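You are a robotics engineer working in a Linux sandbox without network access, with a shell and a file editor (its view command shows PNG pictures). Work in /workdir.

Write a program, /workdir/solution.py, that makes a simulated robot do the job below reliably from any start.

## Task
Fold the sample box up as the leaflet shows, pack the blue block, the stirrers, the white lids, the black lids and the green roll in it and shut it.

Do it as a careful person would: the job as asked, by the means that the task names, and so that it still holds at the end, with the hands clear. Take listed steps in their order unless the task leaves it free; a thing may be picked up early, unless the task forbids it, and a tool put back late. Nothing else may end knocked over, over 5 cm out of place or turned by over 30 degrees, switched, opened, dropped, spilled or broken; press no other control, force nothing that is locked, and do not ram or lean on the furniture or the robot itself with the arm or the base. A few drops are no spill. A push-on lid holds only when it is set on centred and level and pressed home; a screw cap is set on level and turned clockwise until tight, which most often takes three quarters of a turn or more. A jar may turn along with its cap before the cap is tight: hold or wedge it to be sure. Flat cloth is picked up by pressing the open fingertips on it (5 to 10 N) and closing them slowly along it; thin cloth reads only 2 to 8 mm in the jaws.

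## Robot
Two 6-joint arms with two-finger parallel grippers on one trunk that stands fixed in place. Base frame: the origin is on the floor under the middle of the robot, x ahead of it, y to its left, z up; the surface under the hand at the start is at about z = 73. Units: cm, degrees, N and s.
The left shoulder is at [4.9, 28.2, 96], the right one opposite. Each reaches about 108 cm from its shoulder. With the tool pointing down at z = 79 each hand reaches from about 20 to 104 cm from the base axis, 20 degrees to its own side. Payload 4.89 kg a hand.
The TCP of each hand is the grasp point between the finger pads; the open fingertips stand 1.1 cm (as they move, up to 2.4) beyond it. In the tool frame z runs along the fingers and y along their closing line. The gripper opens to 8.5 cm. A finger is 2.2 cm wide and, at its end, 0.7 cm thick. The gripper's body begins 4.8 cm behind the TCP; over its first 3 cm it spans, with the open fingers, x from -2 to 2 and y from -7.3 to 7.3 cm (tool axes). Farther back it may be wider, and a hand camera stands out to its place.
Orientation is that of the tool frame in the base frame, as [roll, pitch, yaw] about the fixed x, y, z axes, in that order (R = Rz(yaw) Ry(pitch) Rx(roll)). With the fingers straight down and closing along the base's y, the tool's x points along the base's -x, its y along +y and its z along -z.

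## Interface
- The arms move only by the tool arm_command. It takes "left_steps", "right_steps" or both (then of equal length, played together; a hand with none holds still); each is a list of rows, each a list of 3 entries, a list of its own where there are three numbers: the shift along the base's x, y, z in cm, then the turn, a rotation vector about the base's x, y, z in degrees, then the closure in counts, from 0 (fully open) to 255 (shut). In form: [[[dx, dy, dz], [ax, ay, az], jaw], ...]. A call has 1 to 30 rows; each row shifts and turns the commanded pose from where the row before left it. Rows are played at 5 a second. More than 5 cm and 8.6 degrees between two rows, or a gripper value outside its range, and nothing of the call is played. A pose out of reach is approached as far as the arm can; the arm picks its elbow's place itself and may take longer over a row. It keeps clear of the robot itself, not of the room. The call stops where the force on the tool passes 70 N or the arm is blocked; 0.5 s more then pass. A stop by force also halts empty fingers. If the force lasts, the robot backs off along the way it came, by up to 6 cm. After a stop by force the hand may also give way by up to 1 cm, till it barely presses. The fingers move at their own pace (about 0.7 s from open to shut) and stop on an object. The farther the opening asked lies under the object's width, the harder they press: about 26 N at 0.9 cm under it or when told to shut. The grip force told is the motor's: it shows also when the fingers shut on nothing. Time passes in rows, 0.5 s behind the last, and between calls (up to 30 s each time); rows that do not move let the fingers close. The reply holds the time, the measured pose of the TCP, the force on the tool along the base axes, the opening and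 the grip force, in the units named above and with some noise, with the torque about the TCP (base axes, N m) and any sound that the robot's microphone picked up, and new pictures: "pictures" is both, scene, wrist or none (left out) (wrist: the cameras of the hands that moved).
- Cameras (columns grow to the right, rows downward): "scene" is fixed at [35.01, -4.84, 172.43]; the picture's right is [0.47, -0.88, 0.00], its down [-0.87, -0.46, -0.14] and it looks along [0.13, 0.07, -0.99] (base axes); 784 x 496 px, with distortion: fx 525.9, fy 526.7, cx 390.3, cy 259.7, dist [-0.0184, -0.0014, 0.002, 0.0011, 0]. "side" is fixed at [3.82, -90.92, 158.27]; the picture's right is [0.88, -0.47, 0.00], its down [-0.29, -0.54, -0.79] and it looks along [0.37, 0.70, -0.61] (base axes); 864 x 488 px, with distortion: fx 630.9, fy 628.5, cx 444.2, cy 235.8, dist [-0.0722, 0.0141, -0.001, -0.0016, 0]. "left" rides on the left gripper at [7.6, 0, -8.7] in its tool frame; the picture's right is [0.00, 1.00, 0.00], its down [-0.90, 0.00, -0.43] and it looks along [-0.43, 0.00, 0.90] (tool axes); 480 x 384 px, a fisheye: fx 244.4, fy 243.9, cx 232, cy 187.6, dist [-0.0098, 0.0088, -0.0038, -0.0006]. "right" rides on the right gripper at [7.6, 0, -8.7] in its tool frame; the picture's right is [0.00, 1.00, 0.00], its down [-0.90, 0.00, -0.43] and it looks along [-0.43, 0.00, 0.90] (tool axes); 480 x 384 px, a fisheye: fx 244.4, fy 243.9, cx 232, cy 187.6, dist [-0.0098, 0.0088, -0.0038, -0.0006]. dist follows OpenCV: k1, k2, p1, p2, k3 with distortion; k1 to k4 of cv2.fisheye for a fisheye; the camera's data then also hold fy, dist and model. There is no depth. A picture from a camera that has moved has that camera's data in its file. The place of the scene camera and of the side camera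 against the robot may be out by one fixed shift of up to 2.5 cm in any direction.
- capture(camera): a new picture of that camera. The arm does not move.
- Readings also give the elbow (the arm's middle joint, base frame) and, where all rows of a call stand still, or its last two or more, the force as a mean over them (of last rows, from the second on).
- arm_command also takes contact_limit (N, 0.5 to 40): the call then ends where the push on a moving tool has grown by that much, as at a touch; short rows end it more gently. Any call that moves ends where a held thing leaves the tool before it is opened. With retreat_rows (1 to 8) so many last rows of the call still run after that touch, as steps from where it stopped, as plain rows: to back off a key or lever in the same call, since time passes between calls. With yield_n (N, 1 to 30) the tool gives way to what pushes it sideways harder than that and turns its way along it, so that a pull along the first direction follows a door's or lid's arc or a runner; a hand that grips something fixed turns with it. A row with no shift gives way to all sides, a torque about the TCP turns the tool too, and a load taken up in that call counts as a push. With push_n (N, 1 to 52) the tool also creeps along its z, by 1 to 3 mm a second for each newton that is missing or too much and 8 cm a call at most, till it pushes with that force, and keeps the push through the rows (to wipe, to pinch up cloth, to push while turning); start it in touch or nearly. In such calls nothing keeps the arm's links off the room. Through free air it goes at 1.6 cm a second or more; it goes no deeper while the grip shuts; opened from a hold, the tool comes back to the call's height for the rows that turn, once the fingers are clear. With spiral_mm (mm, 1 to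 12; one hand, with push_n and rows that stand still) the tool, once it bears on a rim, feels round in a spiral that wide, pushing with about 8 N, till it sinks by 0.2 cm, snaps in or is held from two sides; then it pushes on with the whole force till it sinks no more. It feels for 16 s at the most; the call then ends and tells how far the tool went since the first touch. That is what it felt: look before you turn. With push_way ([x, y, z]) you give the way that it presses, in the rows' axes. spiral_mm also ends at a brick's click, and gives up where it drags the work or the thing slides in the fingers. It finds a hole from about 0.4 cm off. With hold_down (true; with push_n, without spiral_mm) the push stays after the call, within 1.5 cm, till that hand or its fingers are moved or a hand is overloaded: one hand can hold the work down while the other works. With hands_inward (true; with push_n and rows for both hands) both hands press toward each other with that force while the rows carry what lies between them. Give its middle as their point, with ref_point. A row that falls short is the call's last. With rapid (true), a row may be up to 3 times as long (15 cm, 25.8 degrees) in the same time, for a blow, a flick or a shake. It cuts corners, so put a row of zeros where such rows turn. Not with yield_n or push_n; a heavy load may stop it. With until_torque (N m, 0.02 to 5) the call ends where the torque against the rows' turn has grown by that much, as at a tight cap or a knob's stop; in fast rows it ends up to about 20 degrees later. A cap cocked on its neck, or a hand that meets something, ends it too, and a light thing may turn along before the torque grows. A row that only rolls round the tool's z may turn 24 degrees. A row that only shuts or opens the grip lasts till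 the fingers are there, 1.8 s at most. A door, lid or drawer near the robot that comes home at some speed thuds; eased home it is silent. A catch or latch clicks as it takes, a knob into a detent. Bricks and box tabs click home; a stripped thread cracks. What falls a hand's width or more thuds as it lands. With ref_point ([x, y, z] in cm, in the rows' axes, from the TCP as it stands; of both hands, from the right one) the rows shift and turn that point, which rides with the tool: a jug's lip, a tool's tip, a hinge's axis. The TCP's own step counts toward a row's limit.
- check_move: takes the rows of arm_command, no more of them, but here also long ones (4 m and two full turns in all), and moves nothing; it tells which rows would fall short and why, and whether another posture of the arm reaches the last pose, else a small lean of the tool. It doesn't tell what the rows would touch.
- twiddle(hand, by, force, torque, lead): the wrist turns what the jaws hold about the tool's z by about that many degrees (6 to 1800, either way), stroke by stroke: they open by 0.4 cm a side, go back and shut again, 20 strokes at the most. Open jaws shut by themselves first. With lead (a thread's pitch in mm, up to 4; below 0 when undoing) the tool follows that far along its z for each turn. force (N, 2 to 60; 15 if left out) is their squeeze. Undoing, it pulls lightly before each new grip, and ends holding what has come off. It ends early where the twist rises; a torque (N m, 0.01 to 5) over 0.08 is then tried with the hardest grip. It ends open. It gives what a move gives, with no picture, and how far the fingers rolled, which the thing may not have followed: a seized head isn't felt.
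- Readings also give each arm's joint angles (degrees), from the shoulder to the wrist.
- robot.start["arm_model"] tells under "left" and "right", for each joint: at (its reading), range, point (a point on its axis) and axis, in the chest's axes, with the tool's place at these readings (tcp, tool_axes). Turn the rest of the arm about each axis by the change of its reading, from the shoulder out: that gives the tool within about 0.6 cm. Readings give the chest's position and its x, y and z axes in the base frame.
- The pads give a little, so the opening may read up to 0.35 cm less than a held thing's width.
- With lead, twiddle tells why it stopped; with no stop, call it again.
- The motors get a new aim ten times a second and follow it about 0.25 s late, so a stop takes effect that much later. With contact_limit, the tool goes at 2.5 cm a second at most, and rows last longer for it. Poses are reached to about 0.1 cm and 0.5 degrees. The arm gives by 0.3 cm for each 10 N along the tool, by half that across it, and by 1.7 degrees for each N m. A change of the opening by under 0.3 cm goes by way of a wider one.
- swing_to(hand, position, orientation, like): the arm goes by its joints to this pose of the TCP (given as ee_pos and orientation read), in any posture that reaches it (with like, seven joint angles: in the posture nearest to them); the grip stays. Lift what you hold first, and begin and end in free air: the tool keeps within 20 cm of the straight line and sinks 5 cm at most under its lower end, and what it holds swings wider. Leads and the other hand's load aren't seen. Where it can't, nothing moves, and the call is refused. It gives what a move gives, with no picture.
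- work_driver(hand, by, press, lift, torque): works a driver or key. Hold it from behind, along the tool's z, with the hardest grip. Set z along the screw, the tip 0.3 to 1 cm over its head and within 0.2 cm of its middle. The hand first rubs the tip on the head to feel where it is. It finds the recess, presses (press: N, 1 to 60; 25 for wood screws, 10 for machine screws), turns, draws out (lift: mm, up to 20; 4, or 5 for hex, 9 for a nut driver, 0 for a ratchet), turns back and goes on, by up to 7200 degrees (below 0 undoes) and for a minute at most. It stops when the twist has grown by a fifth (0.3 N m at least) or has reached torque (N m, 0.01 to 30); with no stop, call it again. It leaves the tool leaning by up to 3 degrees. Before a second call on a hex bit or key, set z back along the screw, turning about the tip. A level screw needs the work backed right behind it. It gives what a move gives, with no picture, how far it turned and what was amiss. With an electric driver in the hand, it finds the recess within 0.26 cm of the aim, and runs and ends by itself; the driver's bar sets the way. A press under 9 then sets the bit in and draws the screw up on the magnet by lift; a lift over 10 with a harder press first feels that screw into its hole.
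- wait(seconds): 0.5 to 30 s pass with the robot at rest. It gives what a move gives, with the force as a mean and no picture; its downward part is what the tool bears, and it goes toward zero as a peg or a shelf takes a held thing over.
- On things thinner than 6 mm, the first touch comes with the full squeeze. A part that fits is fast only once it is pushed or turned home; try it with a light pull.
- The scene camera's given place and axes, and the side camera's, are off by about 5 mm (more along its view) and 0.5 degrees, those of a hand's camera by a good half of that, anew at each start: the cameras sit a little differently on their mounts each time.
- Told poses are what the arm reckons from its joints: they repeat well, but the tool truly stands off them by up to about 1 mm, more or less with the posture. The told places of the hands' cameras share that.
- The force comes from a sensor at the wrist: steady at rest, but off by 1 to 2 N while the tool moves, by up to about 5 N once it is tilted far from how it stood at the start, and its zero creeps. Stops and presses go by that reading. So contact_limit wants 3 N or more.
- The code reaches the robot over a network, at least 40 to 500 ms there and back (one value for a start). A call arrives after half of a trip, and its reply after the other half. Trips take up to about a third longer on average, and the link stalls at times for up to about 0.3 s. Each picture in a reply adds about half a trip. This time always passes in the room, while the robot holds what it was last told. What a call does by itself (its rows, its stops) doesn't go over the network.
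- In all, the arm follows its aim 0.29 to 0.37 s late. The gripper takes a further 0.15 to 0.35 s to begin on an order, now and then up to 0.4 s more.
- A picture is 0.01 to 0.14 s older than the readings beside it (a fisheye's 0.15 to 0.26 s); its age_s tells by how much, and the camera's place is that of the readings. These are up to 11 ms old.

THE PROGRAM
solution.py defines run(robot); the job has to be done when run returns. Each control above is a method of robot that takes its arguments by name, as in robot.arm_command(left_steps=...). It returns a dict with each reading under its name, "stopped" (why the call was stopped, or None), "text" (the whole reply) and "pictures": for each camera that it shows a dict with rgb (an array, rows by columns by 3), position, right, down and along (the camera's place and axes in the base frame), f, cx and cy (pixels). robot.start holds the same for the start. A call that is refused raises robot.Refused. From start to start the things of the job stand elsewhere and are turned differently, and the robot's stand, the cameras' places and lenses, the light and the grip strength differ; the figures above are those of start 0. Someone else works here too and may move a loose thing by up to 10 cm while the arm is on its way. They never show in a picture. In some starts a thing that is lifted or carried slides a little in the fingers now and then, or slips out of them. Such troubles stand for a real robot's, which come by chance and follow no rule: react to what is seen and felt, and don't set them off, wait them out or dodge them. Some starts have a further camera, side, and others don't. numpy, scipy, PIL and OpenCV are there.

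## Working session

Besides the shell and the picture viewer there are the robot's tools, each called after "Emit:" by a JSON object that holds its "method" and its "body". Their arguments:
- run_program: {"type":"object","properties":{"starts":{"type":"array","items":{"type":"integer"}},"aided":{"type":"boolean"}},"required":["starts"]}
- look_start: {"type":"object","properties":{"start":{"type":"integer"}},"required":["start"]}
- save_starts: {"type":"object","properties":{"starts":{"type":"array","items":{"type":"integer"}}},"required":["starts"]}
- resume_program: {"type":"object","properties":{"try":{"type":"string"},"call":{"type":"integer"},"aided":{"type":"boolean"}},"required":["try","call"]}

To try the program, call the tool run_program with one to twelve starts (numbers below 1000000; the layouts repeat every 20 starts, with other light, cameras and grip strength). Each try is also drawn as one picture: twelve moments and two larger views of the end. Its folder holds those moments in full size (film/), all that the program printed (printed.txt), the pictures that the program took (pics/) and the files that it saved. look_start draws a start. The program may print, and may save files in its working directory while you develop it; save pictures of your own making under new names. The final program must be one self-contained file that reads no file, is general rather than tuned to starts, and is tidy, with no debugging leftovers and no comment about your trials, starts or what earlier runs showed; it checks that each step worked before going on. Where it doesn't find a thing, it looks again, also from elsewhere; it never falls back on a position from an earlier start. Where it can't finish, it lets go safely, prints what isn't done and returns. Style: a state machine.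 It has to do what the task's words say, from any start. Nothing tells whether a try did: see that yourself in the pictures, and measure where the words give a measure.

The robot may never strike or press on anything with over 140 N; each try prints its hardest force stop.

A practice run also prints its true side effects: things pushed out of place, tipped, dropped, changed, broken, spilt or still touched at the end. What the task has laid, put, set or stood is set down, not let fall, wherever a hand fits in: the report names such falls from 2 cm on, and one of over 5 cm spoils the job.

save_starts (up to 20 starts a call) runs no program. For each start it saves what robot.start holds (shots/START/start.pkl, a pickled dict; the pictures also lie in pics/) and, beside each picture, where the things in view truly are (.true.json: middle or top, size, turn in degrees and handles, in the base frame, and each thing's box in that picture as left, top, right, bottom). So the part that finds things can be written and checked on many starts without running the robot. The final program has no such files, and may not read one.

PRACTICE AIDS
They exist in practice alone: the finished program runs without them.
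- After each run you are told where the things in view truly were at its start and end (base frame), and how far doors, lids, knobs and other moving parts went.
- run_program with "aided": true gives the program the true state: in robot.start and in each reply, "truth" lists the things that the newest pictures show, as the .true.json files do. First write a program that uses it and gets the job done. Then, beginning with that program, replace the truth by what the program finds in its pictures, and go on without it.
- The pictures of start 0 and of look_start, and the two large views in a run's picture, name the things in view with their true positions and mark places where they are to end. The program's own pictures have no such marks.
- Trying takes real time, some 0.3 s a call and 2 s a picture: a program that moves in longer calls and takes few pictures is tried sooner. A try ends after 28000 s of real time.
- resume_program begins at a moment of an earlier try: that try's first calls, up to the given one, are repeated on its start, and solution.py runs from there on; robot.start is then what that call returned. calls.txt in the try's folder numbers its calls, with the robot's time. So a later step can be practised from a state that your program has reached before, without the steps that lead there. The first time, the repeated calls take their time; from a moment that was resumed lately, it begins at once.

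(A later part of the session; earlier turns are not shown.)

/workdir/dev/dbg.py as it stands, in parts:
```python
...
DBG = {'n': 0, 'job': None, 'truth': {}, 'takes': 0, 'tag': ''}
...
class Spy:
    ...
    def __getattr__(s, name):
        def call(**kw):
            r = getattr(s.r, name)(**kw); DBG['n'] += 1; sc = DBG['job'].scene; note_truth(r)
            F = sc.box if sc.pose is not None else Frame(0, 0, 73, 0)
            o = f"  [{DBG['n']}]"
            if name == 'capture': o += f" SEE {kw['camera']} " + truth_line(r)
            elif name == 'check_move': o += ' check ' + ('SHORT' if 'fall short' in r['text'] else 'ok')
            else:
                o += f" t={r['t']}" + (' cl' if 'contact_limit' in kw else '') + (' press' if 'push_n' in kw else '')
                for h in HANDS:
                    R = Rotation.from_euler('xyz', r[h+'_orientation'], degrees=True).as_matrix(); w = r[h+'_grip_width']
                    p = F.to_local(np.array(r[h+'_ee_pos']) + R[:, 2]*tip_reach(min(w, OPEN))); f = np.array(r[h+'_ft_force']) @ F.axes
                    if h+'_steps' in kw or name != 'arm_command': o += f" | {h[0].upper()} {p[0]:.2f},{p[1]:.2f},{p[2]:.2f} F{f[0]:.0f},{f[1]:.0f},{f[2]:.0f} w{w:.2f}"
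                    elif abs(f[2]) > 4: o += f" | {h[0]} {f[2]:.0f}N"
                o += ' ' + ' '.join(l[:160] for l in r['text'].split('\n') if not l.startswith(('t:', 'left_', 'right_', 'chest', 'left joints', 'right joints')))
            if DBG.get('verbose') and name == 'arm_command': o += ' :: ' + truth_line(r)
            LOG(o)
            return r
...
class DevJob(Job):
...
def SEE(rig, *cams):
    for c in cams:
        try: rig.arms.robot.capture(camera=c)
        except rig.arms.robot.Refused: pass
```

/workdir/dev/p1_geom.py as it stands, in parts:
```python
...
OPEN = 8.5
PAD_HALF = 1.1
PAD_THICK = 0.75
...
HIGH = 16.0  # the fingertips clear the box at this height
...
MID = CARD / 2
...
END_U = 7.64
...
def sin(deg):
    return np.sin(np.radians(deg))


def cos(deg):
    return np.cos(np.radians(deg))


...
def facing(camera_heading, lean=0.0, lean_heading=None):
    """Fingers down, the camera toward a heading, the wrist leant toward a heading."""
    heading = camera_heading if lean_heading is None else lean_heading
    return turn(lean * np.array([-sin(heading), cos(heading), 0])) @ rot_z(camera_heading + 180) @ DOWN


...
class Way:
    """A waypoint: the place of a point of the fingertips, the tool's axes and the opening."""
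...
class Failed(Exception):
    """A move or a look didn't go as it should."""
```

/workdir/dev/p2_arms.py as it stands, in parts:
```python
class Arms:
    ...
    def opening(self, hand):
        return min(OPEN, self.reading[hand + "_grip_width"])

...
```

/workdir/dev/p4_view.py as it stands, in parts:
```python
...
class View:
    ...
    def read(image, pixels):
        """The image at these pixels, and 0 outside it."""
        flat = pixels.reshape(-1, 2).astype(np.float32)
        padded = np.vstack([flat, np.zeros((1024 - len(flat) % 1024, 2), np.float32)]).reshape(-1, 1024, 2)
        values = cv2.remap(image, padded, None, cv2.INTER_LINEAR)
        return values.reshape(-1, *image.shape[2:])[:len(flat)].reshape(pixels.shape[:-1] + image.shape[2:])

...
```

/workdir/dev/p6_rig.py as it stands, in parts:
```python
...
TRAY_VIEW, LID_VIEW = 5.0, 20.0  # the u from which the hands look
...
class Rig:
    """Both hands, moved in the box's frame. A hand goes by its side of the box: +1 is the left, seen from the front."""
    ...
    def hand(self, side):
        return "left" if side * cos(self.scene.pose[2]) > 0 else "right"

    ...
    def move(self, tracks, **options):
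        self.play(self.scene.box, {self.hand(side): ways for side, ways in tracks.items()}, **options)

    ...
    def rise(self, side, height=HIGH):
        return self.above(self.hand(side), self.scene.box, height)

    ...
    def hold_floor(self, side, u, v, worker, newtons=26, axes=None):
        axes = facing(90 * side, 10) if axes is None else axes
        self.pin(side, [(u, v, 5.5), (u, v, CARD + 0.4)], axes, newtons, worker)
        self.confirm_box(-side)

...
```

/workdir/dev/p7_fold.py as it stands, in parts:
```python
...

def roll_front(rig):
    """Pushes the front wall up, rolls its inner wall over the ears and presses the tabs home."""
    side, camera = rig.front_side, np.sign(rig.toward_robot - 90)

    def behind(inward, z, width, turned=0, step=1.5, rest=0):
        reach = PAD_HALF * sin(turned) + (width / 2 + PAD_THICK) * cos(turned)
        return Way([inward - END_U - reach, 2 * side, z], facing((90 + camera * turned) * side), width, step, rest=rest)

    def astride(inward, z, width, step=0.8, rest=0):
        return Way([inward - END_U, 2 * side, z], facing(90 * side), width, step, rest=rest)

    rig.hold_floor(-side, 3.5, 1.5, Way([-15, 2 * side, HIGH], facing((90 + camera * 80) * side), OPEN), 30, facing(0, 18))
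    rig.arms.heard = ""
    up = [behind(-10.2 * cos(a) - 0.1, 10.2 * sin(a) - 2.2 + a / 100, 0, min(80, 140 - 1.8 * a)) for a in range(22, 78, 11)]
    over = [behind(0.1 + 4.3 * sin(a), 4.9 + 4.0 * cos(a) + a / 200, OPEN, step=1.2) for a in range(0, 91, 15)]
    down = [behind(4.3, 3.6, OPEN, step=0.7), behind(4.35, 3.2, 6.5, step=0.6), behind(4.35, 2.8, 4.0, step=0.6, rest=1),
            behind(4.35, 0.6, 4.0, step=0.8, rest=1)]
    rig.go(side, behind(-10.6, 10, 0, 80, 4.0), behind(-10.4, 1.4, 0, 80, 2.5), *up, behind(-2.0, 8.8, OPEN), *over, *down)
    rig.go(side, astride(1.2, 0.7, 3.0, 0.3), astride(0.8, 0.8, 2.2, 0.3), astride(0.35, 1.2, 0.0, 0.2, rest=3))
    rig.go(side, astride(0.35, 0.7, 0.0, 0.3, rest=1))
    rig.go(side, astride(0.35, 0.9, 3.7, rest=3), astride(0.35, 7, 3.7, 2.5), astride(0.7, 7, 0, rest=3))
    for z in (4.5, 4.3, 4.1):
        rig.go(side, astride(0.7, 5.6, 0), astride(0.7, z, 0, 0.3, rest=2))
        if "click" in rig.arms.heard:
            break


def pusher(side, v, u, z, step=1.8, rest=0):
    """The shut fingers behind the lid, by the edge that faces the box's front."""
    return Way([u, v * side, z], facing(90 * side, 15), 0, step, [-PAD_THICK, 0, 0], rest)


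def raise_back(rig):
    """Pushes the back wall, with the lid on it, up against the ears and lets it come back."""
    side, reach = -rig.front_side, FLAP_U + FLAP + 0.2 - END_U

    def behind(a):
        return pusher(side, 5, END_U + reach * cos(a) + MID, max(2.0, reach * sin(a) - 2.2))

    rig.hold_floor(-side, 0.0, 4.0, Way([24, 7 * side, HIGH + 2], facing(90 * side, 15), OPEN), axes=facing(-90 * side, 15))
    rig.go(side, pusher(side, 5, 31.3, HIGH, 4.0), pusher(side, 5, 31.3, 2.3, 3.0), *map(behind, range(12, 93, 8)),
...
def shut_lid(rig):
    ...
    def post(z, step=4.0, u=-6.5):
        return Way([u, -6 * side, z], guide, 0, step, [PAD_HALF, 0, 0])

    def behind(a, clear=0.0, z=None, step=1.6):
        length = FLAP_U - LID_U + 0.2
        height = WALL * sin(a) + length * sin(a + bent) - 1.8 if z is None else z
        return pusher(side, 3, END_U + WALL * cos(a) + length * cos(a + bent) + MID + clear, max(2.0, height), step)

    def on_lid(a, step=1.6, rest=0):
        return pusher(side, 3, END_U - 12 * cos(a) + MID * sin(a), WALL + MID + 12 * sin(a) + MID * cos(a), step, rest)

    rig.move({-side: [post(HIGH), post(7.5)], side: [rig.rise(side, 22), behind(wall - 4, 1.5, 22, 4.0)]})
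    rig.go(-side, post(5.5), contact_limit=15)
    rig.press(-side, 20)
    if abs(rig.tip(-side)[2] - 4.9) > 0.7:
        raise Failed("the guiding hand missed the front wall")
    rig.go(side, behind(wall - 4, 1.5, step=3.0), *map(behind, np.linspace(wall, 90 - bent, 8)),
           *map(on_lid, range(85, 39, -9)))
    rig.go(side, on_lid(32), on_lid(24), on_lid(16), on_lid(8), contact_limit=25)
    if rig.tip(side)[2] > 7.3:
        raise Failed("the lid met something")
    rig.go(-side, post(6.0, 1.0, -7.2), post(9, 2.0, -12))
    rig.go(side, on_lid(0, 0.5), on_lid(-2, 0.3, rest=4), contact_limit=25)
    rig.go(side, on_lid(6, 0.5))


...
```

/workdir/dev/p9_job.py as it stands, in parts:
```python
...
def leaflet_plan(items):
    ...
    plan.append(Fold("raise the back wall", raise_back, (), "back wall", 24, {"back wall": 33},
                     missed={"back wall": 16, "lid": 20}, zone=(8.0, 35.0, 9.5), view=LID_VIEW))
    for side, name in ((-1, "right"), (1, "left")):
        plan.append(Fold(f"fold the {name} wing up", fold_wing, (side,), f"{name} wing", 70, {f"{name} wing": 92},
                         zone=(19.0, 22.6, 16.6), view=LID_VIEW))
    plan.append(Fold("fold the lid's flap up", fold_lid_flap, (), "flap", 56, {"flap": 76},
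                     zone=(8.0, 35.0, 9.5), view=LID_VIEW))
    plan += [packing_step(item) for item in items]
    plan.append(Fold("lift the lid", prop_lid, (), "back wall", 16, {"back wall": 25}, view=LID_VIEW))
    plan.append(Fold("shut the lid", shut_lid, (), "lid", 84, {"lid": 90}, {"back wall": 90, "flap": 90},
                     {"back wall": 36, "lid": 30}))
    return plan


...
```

```bash
cd /workdir && python3 - <<'EOF'
import re
s=open('dev/p7_fold.py').read()
a=s.index('def roll_front(rig):'); b=s.index('def pusher(')
new='''def roll_front(rig):
    """Pushes the front wall up, rolls its inner wall over the ears and presses the tabs home."""
    side, camera = rig.front_side, np.sign(rig.toward_robot - 90)

    def behind(inward, z, width=OPEN, turned=0, step=1.2):
        reach = PAD_HALF * sin(turned) + (width / 2 + PAD_THICK) * cos(turned)
        return Way([inward - END_U - reach, 2 * side, z], facing((90 + camera * turned) * side), width, step)

    def astride(inward, z, width, step=0.8, rest=0):
        return Way([inward - END_U, 2 * side, z], facing(90 * side), width, step, rest=rest)

    if rig.scene.angles.get("wall top"):
        push = [behind(-6.5, HIGH, step=4.0), behind(-6.5, 6.2, step=3.0), behind(0.2, 6.2), behind(2.2, 5.8), behind(3.6, 5.0)]
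    else:
        push = [behind(-10.6, HIGH, 0, 80, 4.0), behind(-10.4, 1.4, 0, 80, 2.5)]
        push += [behind(-10.2 * cos(a) - 0.1, 10.2 * sin(a) - 2.2 + a / 100, 0, min(80, 140 - 1.8 * a), 1.5)
                 for a in range(22, 78, 11)]
        push += [behind(-2.0, 8.8, step=1.5)]
        push += [behind(0.1 + 4.3 * sin(a), 4.9 + 4.0 * cos(a) + a / 200) for a in range(0, 91, 15)]
    rig.hold_floor(-side, 3.5, 1.5, push[0], 40, facing(0, 18))
    rig.go(side, *push[1:], behind(4.3, 3.6, step=0.7), behind(4.3, 3.3, 6.3, step=0.6), behind(4.3, 2.7, 4.0, step=0.5))

    # The inner fingertip follows its spot on the inner wall; then the pinch draws the tabs up and over the floor.
    for width, z in ((3.4, 2.1), (2.8, 1.7), (2.3, 1.45)):
        rig.go(side, astride(width / 2 - 0.2, z, width, 0.3))
    for z in (1.8, 2.1, 2.4, 2.7, 3.0):
        rig.go(side, astride(0.4, z, 0, 0.2, rest=2))
        if rig.arms.opening(rig.hand(side)) < 1.15:
            break
    else:
        raise Failed("the inner wall doesn't come up to the front wall")
    rig.arms.heard = ""
    rig.go(side, astride(0.35, z - 0.6, 0, 0.3, rest=1), astride(0.35, z - 0.4, 3.7, rest=3), astride(0.35, 7, 3.7, 2.5),
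           astride(0.7, 7, 0, rest=3))
    for z in (4.5, 4.3, 4.1):
        rig.go(side, astride(0.7, 5.6, 0), astride(0.7, z, 0, 0.3, rest=2))
        if "click" in rig.arms.heard:
            break


'''
open('dev/p7_fold.py','w').write(s[:a]+new+s[b:])
EOF
cat > dev/e11.py <<'EOF'

_go = Rig.go
def go(self, side, *ways, **options):
    _go(self, side, *ways, **options)
    if DBG['tag'].startswith(WATCH): SEE(self, self.hand(side))
Rig.go = go
WATCH = ('FOLD roll', 'FOLD shut')
EOF
./B 028_start1:75 028_start7:77 028_start1:91 028_start7:92 +e11 "stop=fold the right back ear in"
```

```text
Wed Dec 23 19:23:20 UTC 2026
```

Emit:
{"method": "resume_program", "body": {"try": "028_start7", "call": 77, "aided": true}}

```text
start 7: the program ran to its end; ended at 349 s after 135 calls; force stops 0; side effects: none; picture: runs/034_start7/film.png
truly, at the start (base frame, cm): sample box middle [66.3, -0.8, 73.1], turned 89.0 degrees; blue block middle [68.5, 20.9, 73.8], turned -132.0 degrees; sample box inside top [66.1, -0.8, 73.3], turned 89.0 degrees; stirrers middle [51.4, -21.8, 73.8], turned -169.0 degrees; white lids middle [43.9, 20.6, 73.8], turned 157.0 degrees; black lids middle [63.4, -23.8, 73.8], turned 20.0 degrees; green roll middle [52.2, 19.7, 73.8], turned 37.0 degrees; brass thumb nut middle [57.7, -45.7, 79.9], turned -90.0 degrees; folded blue t-shirt middle [58.1, 45.8, 75.9], turned -89.0 degrees; folded red t-shirt middle [58.8, 46.1, 73.9], turned -91.0 degrees; rusty wheel middle [49.7, -34.5, 74.1], turned -90.0 degrees; sample box left side middle [66.1, -12.8, 73.1], turned to 0.0 degrees (shut 90.0, open 0.0); yellow bridge middle [57.7, -51.5, 78.6], turned -90.0 degrees; sample box left back ear middle [56.2, -12.6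, 73.1], turned to 0.0 degrees (shut 90.0, open 0.0); sample box left front ear middle [76.4, -12.9, 73.1], turned to -0.0 degrees (shut 90.0, open 0.0); new wheel middle [57.7, -51.5, 76.9], turned -90.0 degrees
truly, at the end (base frame, cm): sample box middle [67.3, -0.3, 73.1], turned 91.0 degrees; blue block middle [68.4, 22.0, 73.8], turned -133.0 degrees; sample box inside top [67.1, -0.3, 73.3], turned 91.0 degrees; stirrers middle [51.4, -21.8, 73.8], turned -169.0 degrees; white lids middle [43.9, 20.6, 73.8], turned 157.0 degrees; black lids middle [63.4, -23.8, 73.8], turned 20.0 degrees; green roll middle [52.2, 19.7, 73.8], turned 37.0 degrees; sample box left back ear middle [57.8, -11.8, 75.2], turned to -30.4 degrees (shut 90.0, open 0.0); sample box right back ear middle [57.5, 11.0, 75.2], turned to -30.0 degrees (shut 90.0, open 0.0); sample box left lid wing middle [47.5, -11.5, 73.2], turned to -0.0 degrees (shut 90.0, open 0.0); sample box right lid wing middle [47.3, 10.5, 73.2], turned to -0.0 degrees (shut 90.0, open 0.0); rusty wheel middle [49.7, -34.5, 74.1], turned -90.0 degrees; sample box left side middle [67.3, -10.3, 75.5], turned to 80.6 degrees (shut 90.0, open 0.0); sample box right side middle [67.2, 9.7, 75.5], turned to 80.3 degrees (shut 90.0, open 0.0); brass thumb nut middle [57.7, -45.7, 79.9], turned -90.0 degrees; sample box lid middle [47.7, -0.5, 73.2], turned to -1.1 degrees (shut 90.0, open 0.0)
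truly, parts that move: sample box left side turns from 90 (shut) to 0 (open) degrees: 0 at the start, 0 to 91 on the way, 80.6 at the end; sample box left back ear turns from 90 (shut) to 0 (open) degrees: 0 at the start, -30.5 to 0 on the way, -30.4 at the end; sample box left front ear turns from 90 (shut) to 0 (open) degrees: -0 at the start, -0 to 107.3 on the way, 82.9 at the end; sample box right side turns from 90 (shut) to 0 (open) degrees: 80.3 at the start, 80.3 to 92.2 on the way, 80.3 at the end; sample box right back ear turns from 90 (shut) to 0 (open) degrees: -30.4 at the start, -30.4 to -30 on the way, -30 at the end; sample box back wall turns from 90 (shut) to 0 (open) degrees: 0 at the start, 0 to 2.8 on the way, 0.8 at the end; sample box right front ear turns from 90 (shut) to 0 (open) degrees: 83.9 at the start, 83.9 to 111.7 on the way, 83.9 at the end; sample box right lid wing turns from 90 (shut) to 0 (open) degrees: -0 at the start, -0 to -0 on the way, -0 at the end
FOLD: the inner wall doesn't come up to the front wall
CHECK_FOLD: the front wall rests at 50 degrees
FOLD: the inner wall doesn't come up to the front wall
CHECK_FOLD: the front wall rests at 47 degrees
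CHECK_FOLD: the front wall rests at 46 degrees
FOLD: the inner wall doesn't come up to the front wall
CHECK_FOLD: the front wall rests at 45 degrees
Not done: roll the front wall over
Not done: fold the right back ear in
Not done: fold the left back ear in
Not done: lift the back wall
Not done: raise the back wall
Not done: fold the right wing up
Not done: fold the left wing up
Not done: fold the lid's flap up
Not done: pack the blue block
Not done: pack the stirrers
Not done: pack the white lids
Not done: pack the black lids
Not done: pack the green roll
Not done: lift the lid
Not done: shut the lid
```

```bash
cd /workdir; ./S 034_start7 80 140 | sed 's/ :: .*//; s/box\[.*yaw[-0-9.]*//'
```

```text
  [80] t=159.0 | L -19.45,-2.12,16.01 F1,-0,0 w0.00 | R 3.53,1.57,5.57 F0,0,-0 
  [81] t=161.6 cl | R 3.50,1.56,0.74 F0,-0,0 
  [82] SEE right  RS=80 LS=80 RFE=84 LFE=83 RBE=-30 LBE=-30 FW=28
  [83] t=163.3 press | R 3.48,1.55,0.52 F7,4,37 
  [84] SEE left  RS=80 LS=80 RFE=84 LFE=83 RBE=-30 LBE=-30 FW=28
    fit T [  66.64   -0.56 -179.11] share 0.76 err [-0.06 -0.06 -0.11] RS=81 LS=81 FW=25
  [85] t=170.3 | L -8.89,-1.91,7.40 F-1,-0,4 | r 40N 
  [86] t=173.0 | L -6.10,-1.90,2.88 F0,0,4 w4.12 | r 41N 
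  [87] SEE left  RS=91 LS=91 RFE=91 LFE=90 LBE=-30 FW=88 WT=97 IW=28
  [88] t=174.9 | L -6.31,-1.90,2.53 F-3,1,8 w3.32 | r 40N 
  [89] SEE left  LBE=-30 FW=89 WT=98 IW=35
  [90] t=176.6 | L -6.47,-1.86,2.01 F-3,0,0 w2.96 | r 41N stopped in row 2 (left hand): the held thing left the tool
  [91] t=178.1 | L -6.47,-1.90,1.95 F-3,1,4 w2.92 | r 41N 
  [92] SEE left  LBE=-30 FW=90 WT=97 IW=47
  [93] t=180.1 | L -6.72,-1.94,1.85 F-3,1,7 w2.36 | r 41N 
  [94] SEE left  LBE=-30 FW=90 WT=98 IW=55
  [95] t=182.2 | L -7.00,-1.94,1.88 F2,1,4 w1.96 | r 40N 
  [96] SEE left  LBE=-30 FW=89 WT=93 IW=67
  [97] t=183.8 | L -7.02,-1.97,1.88 F-1,4,-3 w1.96 | r 41N 
  [98] SEE left  LBE=-30 FW=89 WT=92 IW=69
  [99] t=185.5 | L -7.03,-1.98,2.02 F-3,2,-6 w1.88 | r 42N 
  [100] SEE left  tilt1 LBE=-30 FW=89 WT=89 IW=73
  [101] t=187.2 | L -7.04,-2.01,2.30 F-2,2,-8 w1.76 | r 43N 
  [102] SEE left  tilt2 LBE=-30 FW=89 WT=85 IW=80 BW=2
  [103] t=189.5 | L -7.12,-2.02,2.57 F-3,2,-6 w1.56 | r 42N 
  [104] SEE left  tilt3 LBE=-30 FW=89 WT=78 IW=90 BW=3
!! Failed the inner wall doesn't come up to the front wall
== RECOVER roll the front wall over (after call 104, cpu 1)
  [105] t=193.2 | L -7.06,-2.03,15.87 F1,0,-0 w3.04 | r 39N 
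  [106] t=196.1 | R 3.56,1.72,15.46 F0,-0,0 
== SURVEY roll the front wall over (after call 106, cpu 1)
  [107] t=200.9 | L 16.29,-19.82,33.95 F1,0,-0 | R 16.97,18.39,33.35 F0,0,-0 
  [108] SEE left  RS=80 LS=81 RBE=-30 LBE=-30
  [109] SEE right  RS=80 LS=81 RBE=-30 LBE=-30
    fit L [  66.73   -0.29 -178.38] share 0.63 err [0.03 0.21 0.62] 
    fit L [  66.73   -0.32 -178.43] share 0.66 err [0.03 0.18 0.57] RS=85 LS=81 FW=27
    fit L [  66.72   -0.29 -178.35] share 0.81 err [0.02 0.21 0.65] RS=85 LS=80 FW=49 WT=43 IW=33
== CHECK_FOLD roll the front wall over (after call 109, cpu 1)
  [110] t=204.3 | L 5.07,-7.48,15.89 F1,-0,-0 | R 4.99,7.43,16.02 F-0,0,-0 
  [111] SEE left  RS=80 LS=81 RFE=84 LFE=83 RBE=-30 LBE=-30 WT=57 IW=48
  [112] SEE right  RS=80 LS=81 RFE=84 LFE=83 RBE=-30 LBE=-30 WT=57 IW=48
    fit T [  66.76   -0.41 -178.61] share 0.64 err [0.06 0.09 0.39] 
    fit T [  66.75   -0.4  -178.57] share 0.69 err [0.05 0.1  0.43] RS=85 LS=83 FW=28
    fit T [  66.74   -0.39 -178.55] share 0.82 err [0.04 0.11 0.45] RS=84 LS=82 FW=50 WT=43 IW=32
    crease FW 14..52
    fit T [  66.83   -0.45 -178.72] share 0.82 err [0.13 0.05 0.28] FW=43
    fit T [  66.76   -0.44 -178.68] share 0.70 err [0.06 0.06 0.32] RS=84 LS=84 FW=27
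    fit T [  66.75   -0.44 -178.7 ] share 0.84 err [0.05 0.06 0.3 ] RS=82 LS=83 FW=50 WT=43 IW=32
    crease FW 50..58
    crease WT 44..120
    crease IW 32..120
    fit T [  66.76   -0.45 -178.72] share 0.85 err [0.06 0.05 0.28] RS=81 LS=84 FW=50 WT=44 IW=31
== FOLD roll the front wall over (after call 112, cpu 3)
  [113] t=209.7 | L -19.15,-2.06,16.09 F1,-0,-0 | R 3.48,1.38,5.66 F0,-0,0 
  [114] t=212.4 cl | R 3.50,1.39,0.80 F0,0,0 
  [115] SEE right  RS=80 LS=81 RFE=84 LFE=83 RBE=-30 LBE=-30 FW=51 IW=48
  [116] t=214.0 press | R 3.48,1.40,0.50 F9,6,38 
  [117] SEE left  RS=80 LS=81 RFE=84 LFE=83 RBE=-30 LBE=-30 FW=51 IW=48
    fit T [  66.74   -0.37 -178.55] share 0.68 err [-0.06  0.03  0.45] RS=78 LS=83 FW=46 WT=43 IW=31
  [118] t=219.6 | L -6.40,-1.91,4.06 F-1,-2,27 w4.16 | r 40N 
  [119] SEE left  RS=92 LS=85 RFE=109 LFE=88 LBE=-30 FW=83 WT=40 IW=78
  [120] t=221.4 | L -6.39,-1.91,4.01 F2,-3,38 w3.68 | r 40N 
  [121] SEE left  RS=92 LS=83 RFE=108 LFE=89 LBE=-30 FW=86 WT=29 IW=89
  [122] t=223.3 | L -6.26,-1.91,3.86 F17,-8,44 w3.40 | r 39N 
  [123] SEE left  RS=92 LS=83 RFE=108 LFE=89 LBE=-30 FW=89 WT=14 IW=104
  [124] t=224.6 | L -6.26,-1.91,3.77 F24,-7,48 w3.36 | r 38N 
  [125] SEE left  RS=92 LS=83 RFE=108 LFE=90 LBE=-30 FW=89 WT=14 IW=105
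  [126] t=226.7 | L -6.39,-1.90,3.70 F32,-6,43 w3.32 | r 38N 
  [127] SEE left  RS=92 LS=83 RFE=107 LFE=90 LBE=-30 FW=89 WT=14 IW=106
  [128] t=228.3 | L -6.46,-1.89,3.67 F28,-6,37 w3.32 | r 38N 
  [129] SEE left  RS=92 LS=83 RFE=106 LFE=90 LBE=-30 FW=89 WT=14 IW=107
  [130] t=230.0 | L -6.52,-1.86,3.62 F28,-5,29 w3.28 | r 38N 
  [131] SEE left  RS=92 LS=83 RFE=105 LFE=89 LBE=-30 FW=89 WT=14 IW=108
  [132] t=231.7 | L -6.57,-1.86,3.64 F23,-3,24 w3.16 | r 38N 
  [133] SEE left  RS=92 LS=83 RFE=104 LFE=90 LBE=-30 FW=89 WT=12 IW=110
  [134] t=234.0 | L -6.65,-1.85,3.61 F18,-2,17 w2.96 | r 38N 
  [135] SEE left  RS=92 LS=83 RFE=103 LFE=90 LBE=-30 FW=90 WT=11 IW=114
!! Failed the inner wall doesn't come up to the front wall
== RECOVER roll the front wall over (after call 135, cpu 3)
  [136] t=237.7 | L -6.68,-1.74,15.87 F1,0,-0 w3.00 | r 40N 
  [137] t=240.6 | R 3.55,1.41,15.33 F0,-0,-0 
== SURVEY roll the front wall over (after call 137, cpu 3)
  [138] t=245.2 | L 16.21,-19.70,33.93 F0,-0,-0 | R 17.47,18.38,33.30 F-0,-0,0 
  [139] SEE left  RS=80 LS=81 RBE=-30 LBE=-30
  [140] SEE right  RS=80 LS=81 RBE=-30 LBE=-30
    fit L [  66.97   -0.14 -178.59] share 0.64 err [-0.03  0.26  0.41] 
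    fit L [  66.99   -0.26 -178.82] share 0.81 err [-0.01  0.14  0.18] RS=83 LS=81 FW=48 WT=44 IW=33
    fit L [  66.99   -0.36 -179.12] share 0.77 err [-0.01  0.04 -0.12] RS=83 LS=81 FW=45 WT=43 IW=35
== CHECK_FOLD roll the front wall over (after call 140, cpu 4)
```

```bash
cd /workdir && python3 - <<'EOF'
s=open('dev/p7_fold.py').read()
a=s.index('def roll_front(rig):'); b=s.index('def pusher(')
new='''def roll_front(rig):
    """Pushes the front wall up, rolls its inner wall over the ears and presses the tabs home."""
    side, camera = rig.front_side, np.sign(rig.toward_robot - 90)

    def behind(inward, z, width=OPEN, turned=0, step=1.2, v=2.0):
        reach = PAD_HALF * sin(turned) + (width / 2 + PAD_THICK) * cos(turned)
        return Way([inward - END_U - reach, v * side, z], facing((90 + camera * turned) * side), width, step)

    def astride(inward, z, width, step=0.8, rest=0, v=1.5):
        return Way([inward - END_U, v * side, z], facing(90 * side), width, step, rest=rest)

    if rig.scene.angles.get("wall top"):
        push = [behind(-6.5, HIGH, step=4.0), behind(-6.5, 4.4, step=3.0)]
        push += [behind(5.3 * sin(a), 5.3 * cos(a) + MID) for a in range(-36, 37, 12)]
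    else:
        push = [behind(-10.6, HIGH, 0, 80, 4.0), behind(-10.4, 1.4, 0, 80, 2.5)]
        push += [behind(-10.2 * cos(a) - 0.1, 10.2 * sin(a) - 2.2 + a / 100, 0, min(80, 140 - 1.8 * a), 1.5)
                 for a in range(22, 78, 11)]
        push += [behind(-2.0, 8.8, step=1.5)]
        push += [behind(0.1 + 4.3 * sin(a), 4.9 + 4.0 * cos(a) + a / 200) for a in range(0, 91, 15)]
    rig.hold_floor(-side, 3.5, 1.5, push[0], 40, facing(0, 18))
    rig.go(side, *push[1:], behind(4.3, 3.6, step=0.7), behind(4.3, 3.3, 6.3, step=0.8, v=4.0),
           behind(4.3, 2.7, 4.0, step=0.8, v=6.2))

    # Sliding along the wall keeps the fingertip from sticking on its way down; only a low pinch has the leverage
    # to draw the tabs over the floor.
    rig.go(side, *[astride(width / 2 - 0.2, z, width, 0.5, v=v)
                   for width, z, v in ((3.5, 1.7, 4.4), (3.0, 1.05, 2.8), (2.6, 0.6, 1.5))])
    for z in (1.1, 1.5, 1.9, 2.3):
        rig.go(side, astride(0.3, z, 0, 0.3, rest=3))
        if rig.arms.opening(rig.hand(side)) < 1.2:
            break
    else:
        raise Failed("the inner wall doesn't come up to the front wall")
    rig.arms.heard = ""
    rig.go(side, astride(0.35, z - 0.5, 0, 0.3, rest=1), astride(0.35, z - 0.3, 3.7, rest=3), astride(0.35, 7, 3.7, 2.5),
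           astride(0.7, 7, 0, rest=3))
    for z in (4.5, 4.3, 4.1):
        rig.go(side, astride(0.7, 5.6, 0), astride(0.7, z, 0, 0.3, rest=2))
        if "click" in rig.arms.heard:
            break


'''
open('dev/p7_fold.py','w').write(s[:a]+new+s[b:])
s=open('dev/dbg.py').read()
s=s.replace("""w{w:.2f}\"
                    elif""","""w{w:.2f}\" + (f" g{r[h+'_grip_force']:.0f}" if r[h+'_grip_force'] > 2 else '')
                    elif""")
open('dev/dbg.py','w').write(s)
EOF
cat >> dev/e11.py <<'EOF'
_recover = DevJob.recover
def recover(self): raise SystemExit
DevJob.recover = recover
EOF
./B 028_start1:75 028_start7:77 028_start1:91 028_start7:92 +e11 "stop=fold the right back ear in"
```

```text
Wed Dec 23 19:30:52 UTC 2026
```

Emit:
{"method": "resume_program", "body": {"try": "028_start7", "call": 77, "aided": true}}

```text
start 7: the program ran to its end; ended at 194 s after 23 calls; force stops 0; side effects: none; picture: runs/035_start7/film.png
truly, at the start (base frame, cm): sample box middle [66.3, -0.8, 73.1], turned 89.0 degrees; blue block middle [68.5, 20.9, 73.8], turned -132.0 degrees; sample box inside top [66.1, -0.8, 73.3], turned 89.0 degrees; stirrers middle [51.4, -21.8, 73.8], turned -169.0 degrees; white lids middle [43.9, 20.6, 73.8], turned 157.0 degrees; black lids middle [63.4, -23.8, 73.8], turned 20.0 degrees; green roll middle [52.2, 19.7, 73.8], turned 37.0 degrees; brass thumb nut middle [57.7, -45.7, 79.9], turned -90.0 degrees; folded blue t-shirt middle [58.1, 45.8, 75.9], turned -89.0 degrees; folded red t-shirt middle [58.8, 46.1, 73.9], turned -91.0 degrees; rusty wheel middle [49.7, -34.5, 74.1], turned -90.0 degrees; sample box left side middle [66.1, -12.8, 73.1], turned to 0.0 degrees (shut 90.0, open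 0.0); yellow bridge middle [57.7, -51.5, 78.6], turned -90.0 degrees; sample box left back ear middle [56.2, -12.6, 73.1], turned to 0.0 degrees (shut 90.0, open 0.0); sample box left front ear middle [76.4, -12.9, 73.1], turned to -0.0 degrees (shut 90.0, open 0.0); new wheel middle [57.7, -51.5, 76.9], turned -90.0 degrees
truly, at the end (base frame, cm): sample box middle [66.8, -0.5, 73.1], turned 91.0 degrees; blue block middle [68.4, 22.0, 73.8], turned -133.0 degrees; sample box inside top [66.6, -0.5, 73.3], turned 91.0 degrees; stirrers middle [51.4, -21.8, 73.8], turned -169.0 degrees; white lids middle [43.9, 20.6, 73.8], turned 157.0 degrees; black lids middle [63.4, -23.8, 73.8], turned 20.0 degrees; green roll middle [52.2, 19.7, 73.8], turned 37.0 degrees; sample box left back ear middle [57.4, -11.7, 75.5], turned to -30.4 degrees (shut 90.0, open 0.0); sample box left side middle [67.0, -10.2, 75.5], turned to 88.7 degrees (shut 90.0, open 0.0); sample box right side middle [66.6, 9.2, 75.5], turned to 88.7 degrees (shut 90.0, open 0.0); sample box right back ear middle [56.9, 10.3, 75.5], turned to -30.1 degrees (shut 90.0, open 0.0); sample box back wall middle [56.8, -0.7, 73.2], turned to 0.1 degrees (shut 90.0, open 0.0); sample box wall top middle [74.1, -0.4, 77.9], turned to 80.8 degrees (shut 90.0, open 0.0); sample box left front ear middle [74.3, -7.1, 75.6], turned to 89.6 degrees (shut 90.0, open 0.0); sample box right front ear middle [74.0, 6.4, 75.6], turned to 89.6 degrees (shut 90.0, open 0.0); sample box inner wall middle [73.8, -0.4, 75.6], turned to 98.3 degrees (shut 90.0, open 0.0)
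truly, parts that move: sample box left side turns from 90 (shut) to 0 (open) degrees: 0 at the start, 0 to 90.3 on the way, 88.7 at the end; sample box left back ear turns from 90 (shut) to 0 (open) degrees: 0 at the start, -30.5 to 0 on the way, -30.4 at the end; sample box left front ear turns from 90 (shut) to 0 (open) degrees: -0 at the start, -0 to 107.4 on the way, 89.6 at the end; sample box right side turns from 90 (shut) to 0 (open) degrees: 80.3 at the start, 80.3 to 90.4 on the way, 88.7 at the end; sample box right back ear turns from 90 (shut) to 0 (open) degrees: -30.4 at the start, -30.4 to -30.1 on the way, -30.1 at the end; sample box back wall turns from 90 (shut) to 0 (open) degrees: 0 at the start, 0 to 0.3 on the way, 0.1 at the end; sample box right front ear turns from 90 (shut) to 0 (open) degrees: 83.9 at the start, 83.9 to 107.9 on the way, 89.6 at the end; sample box right lid wing turns from 90 (shut) to 0 (open) degrees: -0 at the start, -0 to -0 on the way, -0 at the end
Not done: fold the right back ear in
Not done: fold the left back ear in
Not done: lift the back wall
Not done: raise the back wall
Not done: fold the right wing up
Not done: fold the left wing up
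Not done: fold the lid's flap up
Not done: pack the blue block
Not done: pack the stirrers
Not done: pack the white lids
Not done: pack the black lids
Not done: pack the green roll
Not done: lift the lid
Not done: shut the lid
```

```bash
cd /workdir; ./S 035_start7 84 110 'fit\|crease' | sed 's/ :: .*//; s/box\[.*yaw[-0-9.]*//'
```

```text
  [84] SEE left  RS=80 LS=80 RFE=84 LFE=83 RBE=-30 LBE=-30 FW=28
  [85] t=170.3 | L -8.87,-1.90,7.39 F-1,-0,4 | r 41N 
  [86] t=173.4 | L -6.03,-5.97,2.87 F1,3,3 w4.08 | r 41N 
  [87] SEE left  LBE=-30 FW=88 WT=97 IW=26
  [88] t=175.1 | L -6.26,-5.08,2.25 F-0,4,-0 w3.28 | r 41N stopped in row 5 (left hand): the held thing left the tool
  [89] t=177.3 | L -6.62,-2.20,0.93 F0,5,-1 w2.68 g4 | r 42N stopped in row 7 (left hand): the held thing left the tool
  [90] t=178.4 | L -6.63,-1.91,0.81 F0,-4,3 w2.68 g2 | r 41N 
  [91] SEE left  LBE=-30 FW=90 WT=98 IW=58
  [92] t=180.7 | L -7.52,-1.85,0.96 F-2,-3,-4 w0.92 g34 | r 41N 
  [93] SEE left  LBE=-30 FW=90 WT=72 IW=108
  [94] t=185.8 | L -7.03,-1.68,7.07 F0,0,0 w0.00 g30 | r 41N 
  [95] SEE left  LBE=-30 FW=90 WT=78 IW=101
  [96] t=188.2 | L -7.11,-1.68,5.00 F2,-1,9 w0.00 g30 | r 40N heard: click, click
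  [97] SEE left  LBE=-30 FW=89 WT=81 IW=98
== CHECK_FOLD roll the front wall over (after call 97, cpu 1)
  [98] t=194.0 | L 4.85,-7.73,15.98 F1,0,-0 | R 5.18,7.59,15.35 F-0,-0,0 
  [99] SEE left  RBE=-30 LBE=-30 WT=81 IW=98
  [100] SEE right  RBE=-30 LBE=-30 WT=81 IW=98
== END t=194.0 calls 100 cpu 1
```

```bash
cd /workdir && python3 - <<'EOF'
s=open('dev/p7_fold.py').read()
s=s.replace('''    rig.move({-side: [post(HIGH), post(7.5)], side: [rig.rise(side, 22), behind(wall - 4, 1.5, 22, 4.0)]})''',
'''    rig.move({-side: [post(HIGH), post(7.5)], side: [rig.rise(side, 22), behind(wall - 4, 4.0, 22, 4.0)]})''')
s=s.replace('''    rig.go(side, behind(wall - 4, 1.5, step=3.0), *map(behind, np.linspace(wall, 90 - bent, 8)),
           *map(on_lid, range(85, 39, -9)))''','''    rig.go(side, behind(wall - 4, 4.0, step=3.0), *map(behind, np.linspace(wall, 90 - bent, 11)))
    rig.go(side, *map(on_lid, range(85, 39, -9)))''')
s=s.replace("behind(wall - 4, 1.5, 22, 4.0)","behind(wall - 4, 4.0, 22, 4.0)").replace("max(2.0, height), step)","max(1.2, height), step)")
open('dev/p7_fold.py','w').write(s)
s=open('dev/p9_job.py').read()
s=s.replace('"back wall", 16, {"back wall": 25}, view=LID_VIEW))','"back wall", 7, {"back wall": 10}, view=LID_VIEW))')
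open('dev/p9_job.py','w').write(s)
EOF
./B 028_start1:75 028_start7:77 028_start1:91 028_start7:92 +e11 "stop=fold the right back ear in"
```

```text
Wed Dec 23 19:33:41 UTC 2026
```

Emit:
{"method": "resume_program", "body": {"try": "028_start7", "call": 92, "aided": true}}

```text
start 7: the program ran to its end; ended at 230 s after 21 calls; force stops 0; side effects: none; picture: runs/036_start7/film.png
truly, at the start (base frame, cm): sample box middle [66.3, -0.8, 73.1], turned 89.0 degrees; blue block middle [68.5, 20.9, 73.8], turned -132.0 degrees; sample box inside top [66.1, -0.8, 73.3], turned 89.0 degrees; stirrers middle [51.4, -21.8, 73.8], turned -169.0 degrees; white lids middle [43.9, 20.6, 73.8], turned 157.0 degrees; black lids middle [63.4, -23.8, 73.8], turned 20.0 degrees; green roll middle [52.2, 19.7, 73.8], turned 37.0 degrees; brass thumb nut middle [57.7, -45.7, 79.9], turned -90.0 degrees; folded blue t-shirt middle [58.1, 45.8, 75.9], turned -89.0 degrees; folded red t-shirt middle [58.8, 46.1, 73.9], turned -91.0 degrees; rusty wheel middle [49.7, -34.5, 74.1], turned -90.0 degrees; sample box left side middle [66.1, -12.8, 73.1], turned to 0.0 degrees (shut 90.0, open 0.0); yellow bridge middle [57.7, -51.5, 78.6], turned -90.0 degrees; sample box left back ear middle [56.2, -12.6, 73.1], turned to 0.0 degrees (shut 90.0, open 0.0); sample box left front ear middle [76.4, -12.9, 73.1], turned to -0.0 degrees (shut 90.0, open 0.0); new wheel middle [57.7, -51.5, 76.9], turned -90.0 degrees
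truly, at the end (base frame, cm): sample box middle [66.9, -0.4, 73.1], turned 91.0 degrees; blue block middle [68.4, 22.0, 73.8], turned -133.0 degrees; sample box inside top [66.8, -0.4, 73.3], turned 91.0 degrees; stirrers middle [51.4, -21.8, 73.8], turned -169.0 degrees; white lids middle [43.9, 20.6, 73.8], turned 157.0 degrees; black lids middle [63.4, -23.8, 73.8], turned 20.0 degrees; green roll middle [52.2, 19.7, 73.8], turned 37.0 degrees; sample box left back ear middle [57.5, -11.6, 75.5], turned to -30.5 degrees (shut 90.0, open 0.0); sample box left side middle [67.1, -10.1, 75.5], turned to 88.8 degrees (shut 90.0, open 0.0); sample box right side middle [66.7, 9.3, 75.5], turned to 88.8 degrees (shut 90.0, open 0.0); sample box right back ear middle [57.1, 10.4, 75.5], turned to -30.2 degrees (shut 90.0, open 0.0); sample box back wall middle [56.9, -0.6, 73.2], turned to 0.1 degrees (shut 90.0, open 0.0); sample box wall top middle [74.3, -0.3, 77.9], turned to 80.7 degrees (shut 90.0, open 0.0); sample box left front ear middle [74.4, -7.1, 75.6], turned to 89.6 degrees (shut 90.0, open 0.0); sample box right front ear middle [74.1, 6.5, 75.6], turned to 89.6 degrees (shut 90.0, open 0.0); sample box inner wall middle [73.9, -0.3, 75.7], turned to 98.3 degrees (shut 90.0, open 0.0)
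truly, parts that move: sample box left side turns from 90 (shut) to 0 (open) degrees: 0 at the start, 0 to 89.1 on the way, 88.8 at the end; sample box left back ear turns from 90 (shut) to 0 (open) degrees: 0 at the start, -30.5 to 0 on the way, -30.5 at the end; sample box left front ear turns from 90 (shut) to 0 (open) degrees: -0 at the start, -0 to 93.4 on the way, 89.6 at the end; sample box right side turns from 90 (shut) to 0 (open) degrees: 80.4 at the start, 80.3 to 89.1 on the way, 88.8 at the end; sample box right back ear turns from 90 (shut) to 0 (open) degrees: -30.3 at the start, -30.3 to -30.2 on the way, -30.2 at the end; sample box back wall turns from 90 (shut) to 0 (open) degrees: 0.1 at the start, 0.1 to 0.8 on the way, 0.1 at the end; sample box right front ear turns from 90 (shut) to 0 (open) degrees: 83.9 at the start, 83.9 to 93.4 on the way, 89.6 at the end; sample box inner wall turns from 90 (shut) to 0 (open) degrees: 41.1 at the start, 41.1 to 109.6 on the way, 98.3 at the end
Not done: fold the right back ear in
Not done: fold the left back ear in
Not done: lift the back wall
Not done: raise the back wall
Not done: fold the right wing up
Not done: fold the left wing up
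Not done: fold the lid's flap up
Not done: pack the blue block
Not done: pack the stirrers
Not done: pack the white lids
Not done: pack the black lids
Not done: pack the green roll
Not done: lift the lid
Not done: shut the lid
```

```bash
cd /workdir; ./S 036_start7 98 130 'fit\|crease' | sed 's/ :: .*//; s/box\[.*yaw[-0-9.]*//'
```

```text
  [98] t=204.6 press | R 3.45,1.48,0.52 F8,6,38 
  [99] SEE left  RS=80 LS=81 RFE=84 LFE=83 RBE=-30 LBE=-30 FW=48 IW=41
  [100] t=211.4 | L -6.05,-6.06,2.91 F-3,3,4 w4.16 g3 | r 40N 
  [101] SEE left  RS=88 LS=88 RFE=93 LFE=93 LBE=-30 FW=91 WT=77 IW=55
  [102] t=213.1 | L -6.16,-5.25,2.39 F2,2,0 w3.84 | r 40N stopped in row 5 (left hand): the held thing left the tool
  [103] t=215.8 | L -6.60,-1.54,0.58 F2,-0,0 w2.64 | r 39N 
  [104] SEE left  LBE=-30 FW=88 WT=89 IW=67
  [105] t=218.0 | L -7.43,-1.55,0.69 F3,-1,-11 w0.92 g40 | r 40N 
  [106] SEE left  tilt1 LBE=-30 FW=90 WT=71 IW=110
  [107] t=222.4 | L -7.06,-1.57,6.99 F1,-0,-1 w0.00 g32 | r 39N 
  [108] SEE left  LBE=-30 FW=90 WT=76 IW=103
  [109] t=224.8 | L -7.07,-1.58,5.00 F2,-1,9 w0.00 g32 | r 38N heard: click, click
  [110] SEE left  LBE=-30 FW=90 WT=81 IW=98
== CHECK_FOLD roll the front wall over (after call 110, cpu 1)
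  [111] t=229.7 | L 4.85,-7.55,15.96 F0,-0,-0 | R 5.10,7.60,15.33 F-0,-0,0 
  [112] SEE left  RBE=-30 LBE=-30 WT=81 IW=98
  [113] SEE right  RBE=-30 LBE=-30 WT=81 IW=98
== END t=229.7 calls 113 cpu 1
```

```bash
cd /workdir && cat > dev/e12.py <<'EOF'

_go = Rig.go
def go(self, side, *ways, **options):
    try: _go(self, side, *ways, **options)
    finally:
        if DBG['tag'].startswith('FOLD shut'): SEE(self, 'scene', 'side', self.hand(self.front_side))
Rig.go = go
EOF
./B +e12
```

```text
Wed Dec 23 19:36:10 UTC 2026
```

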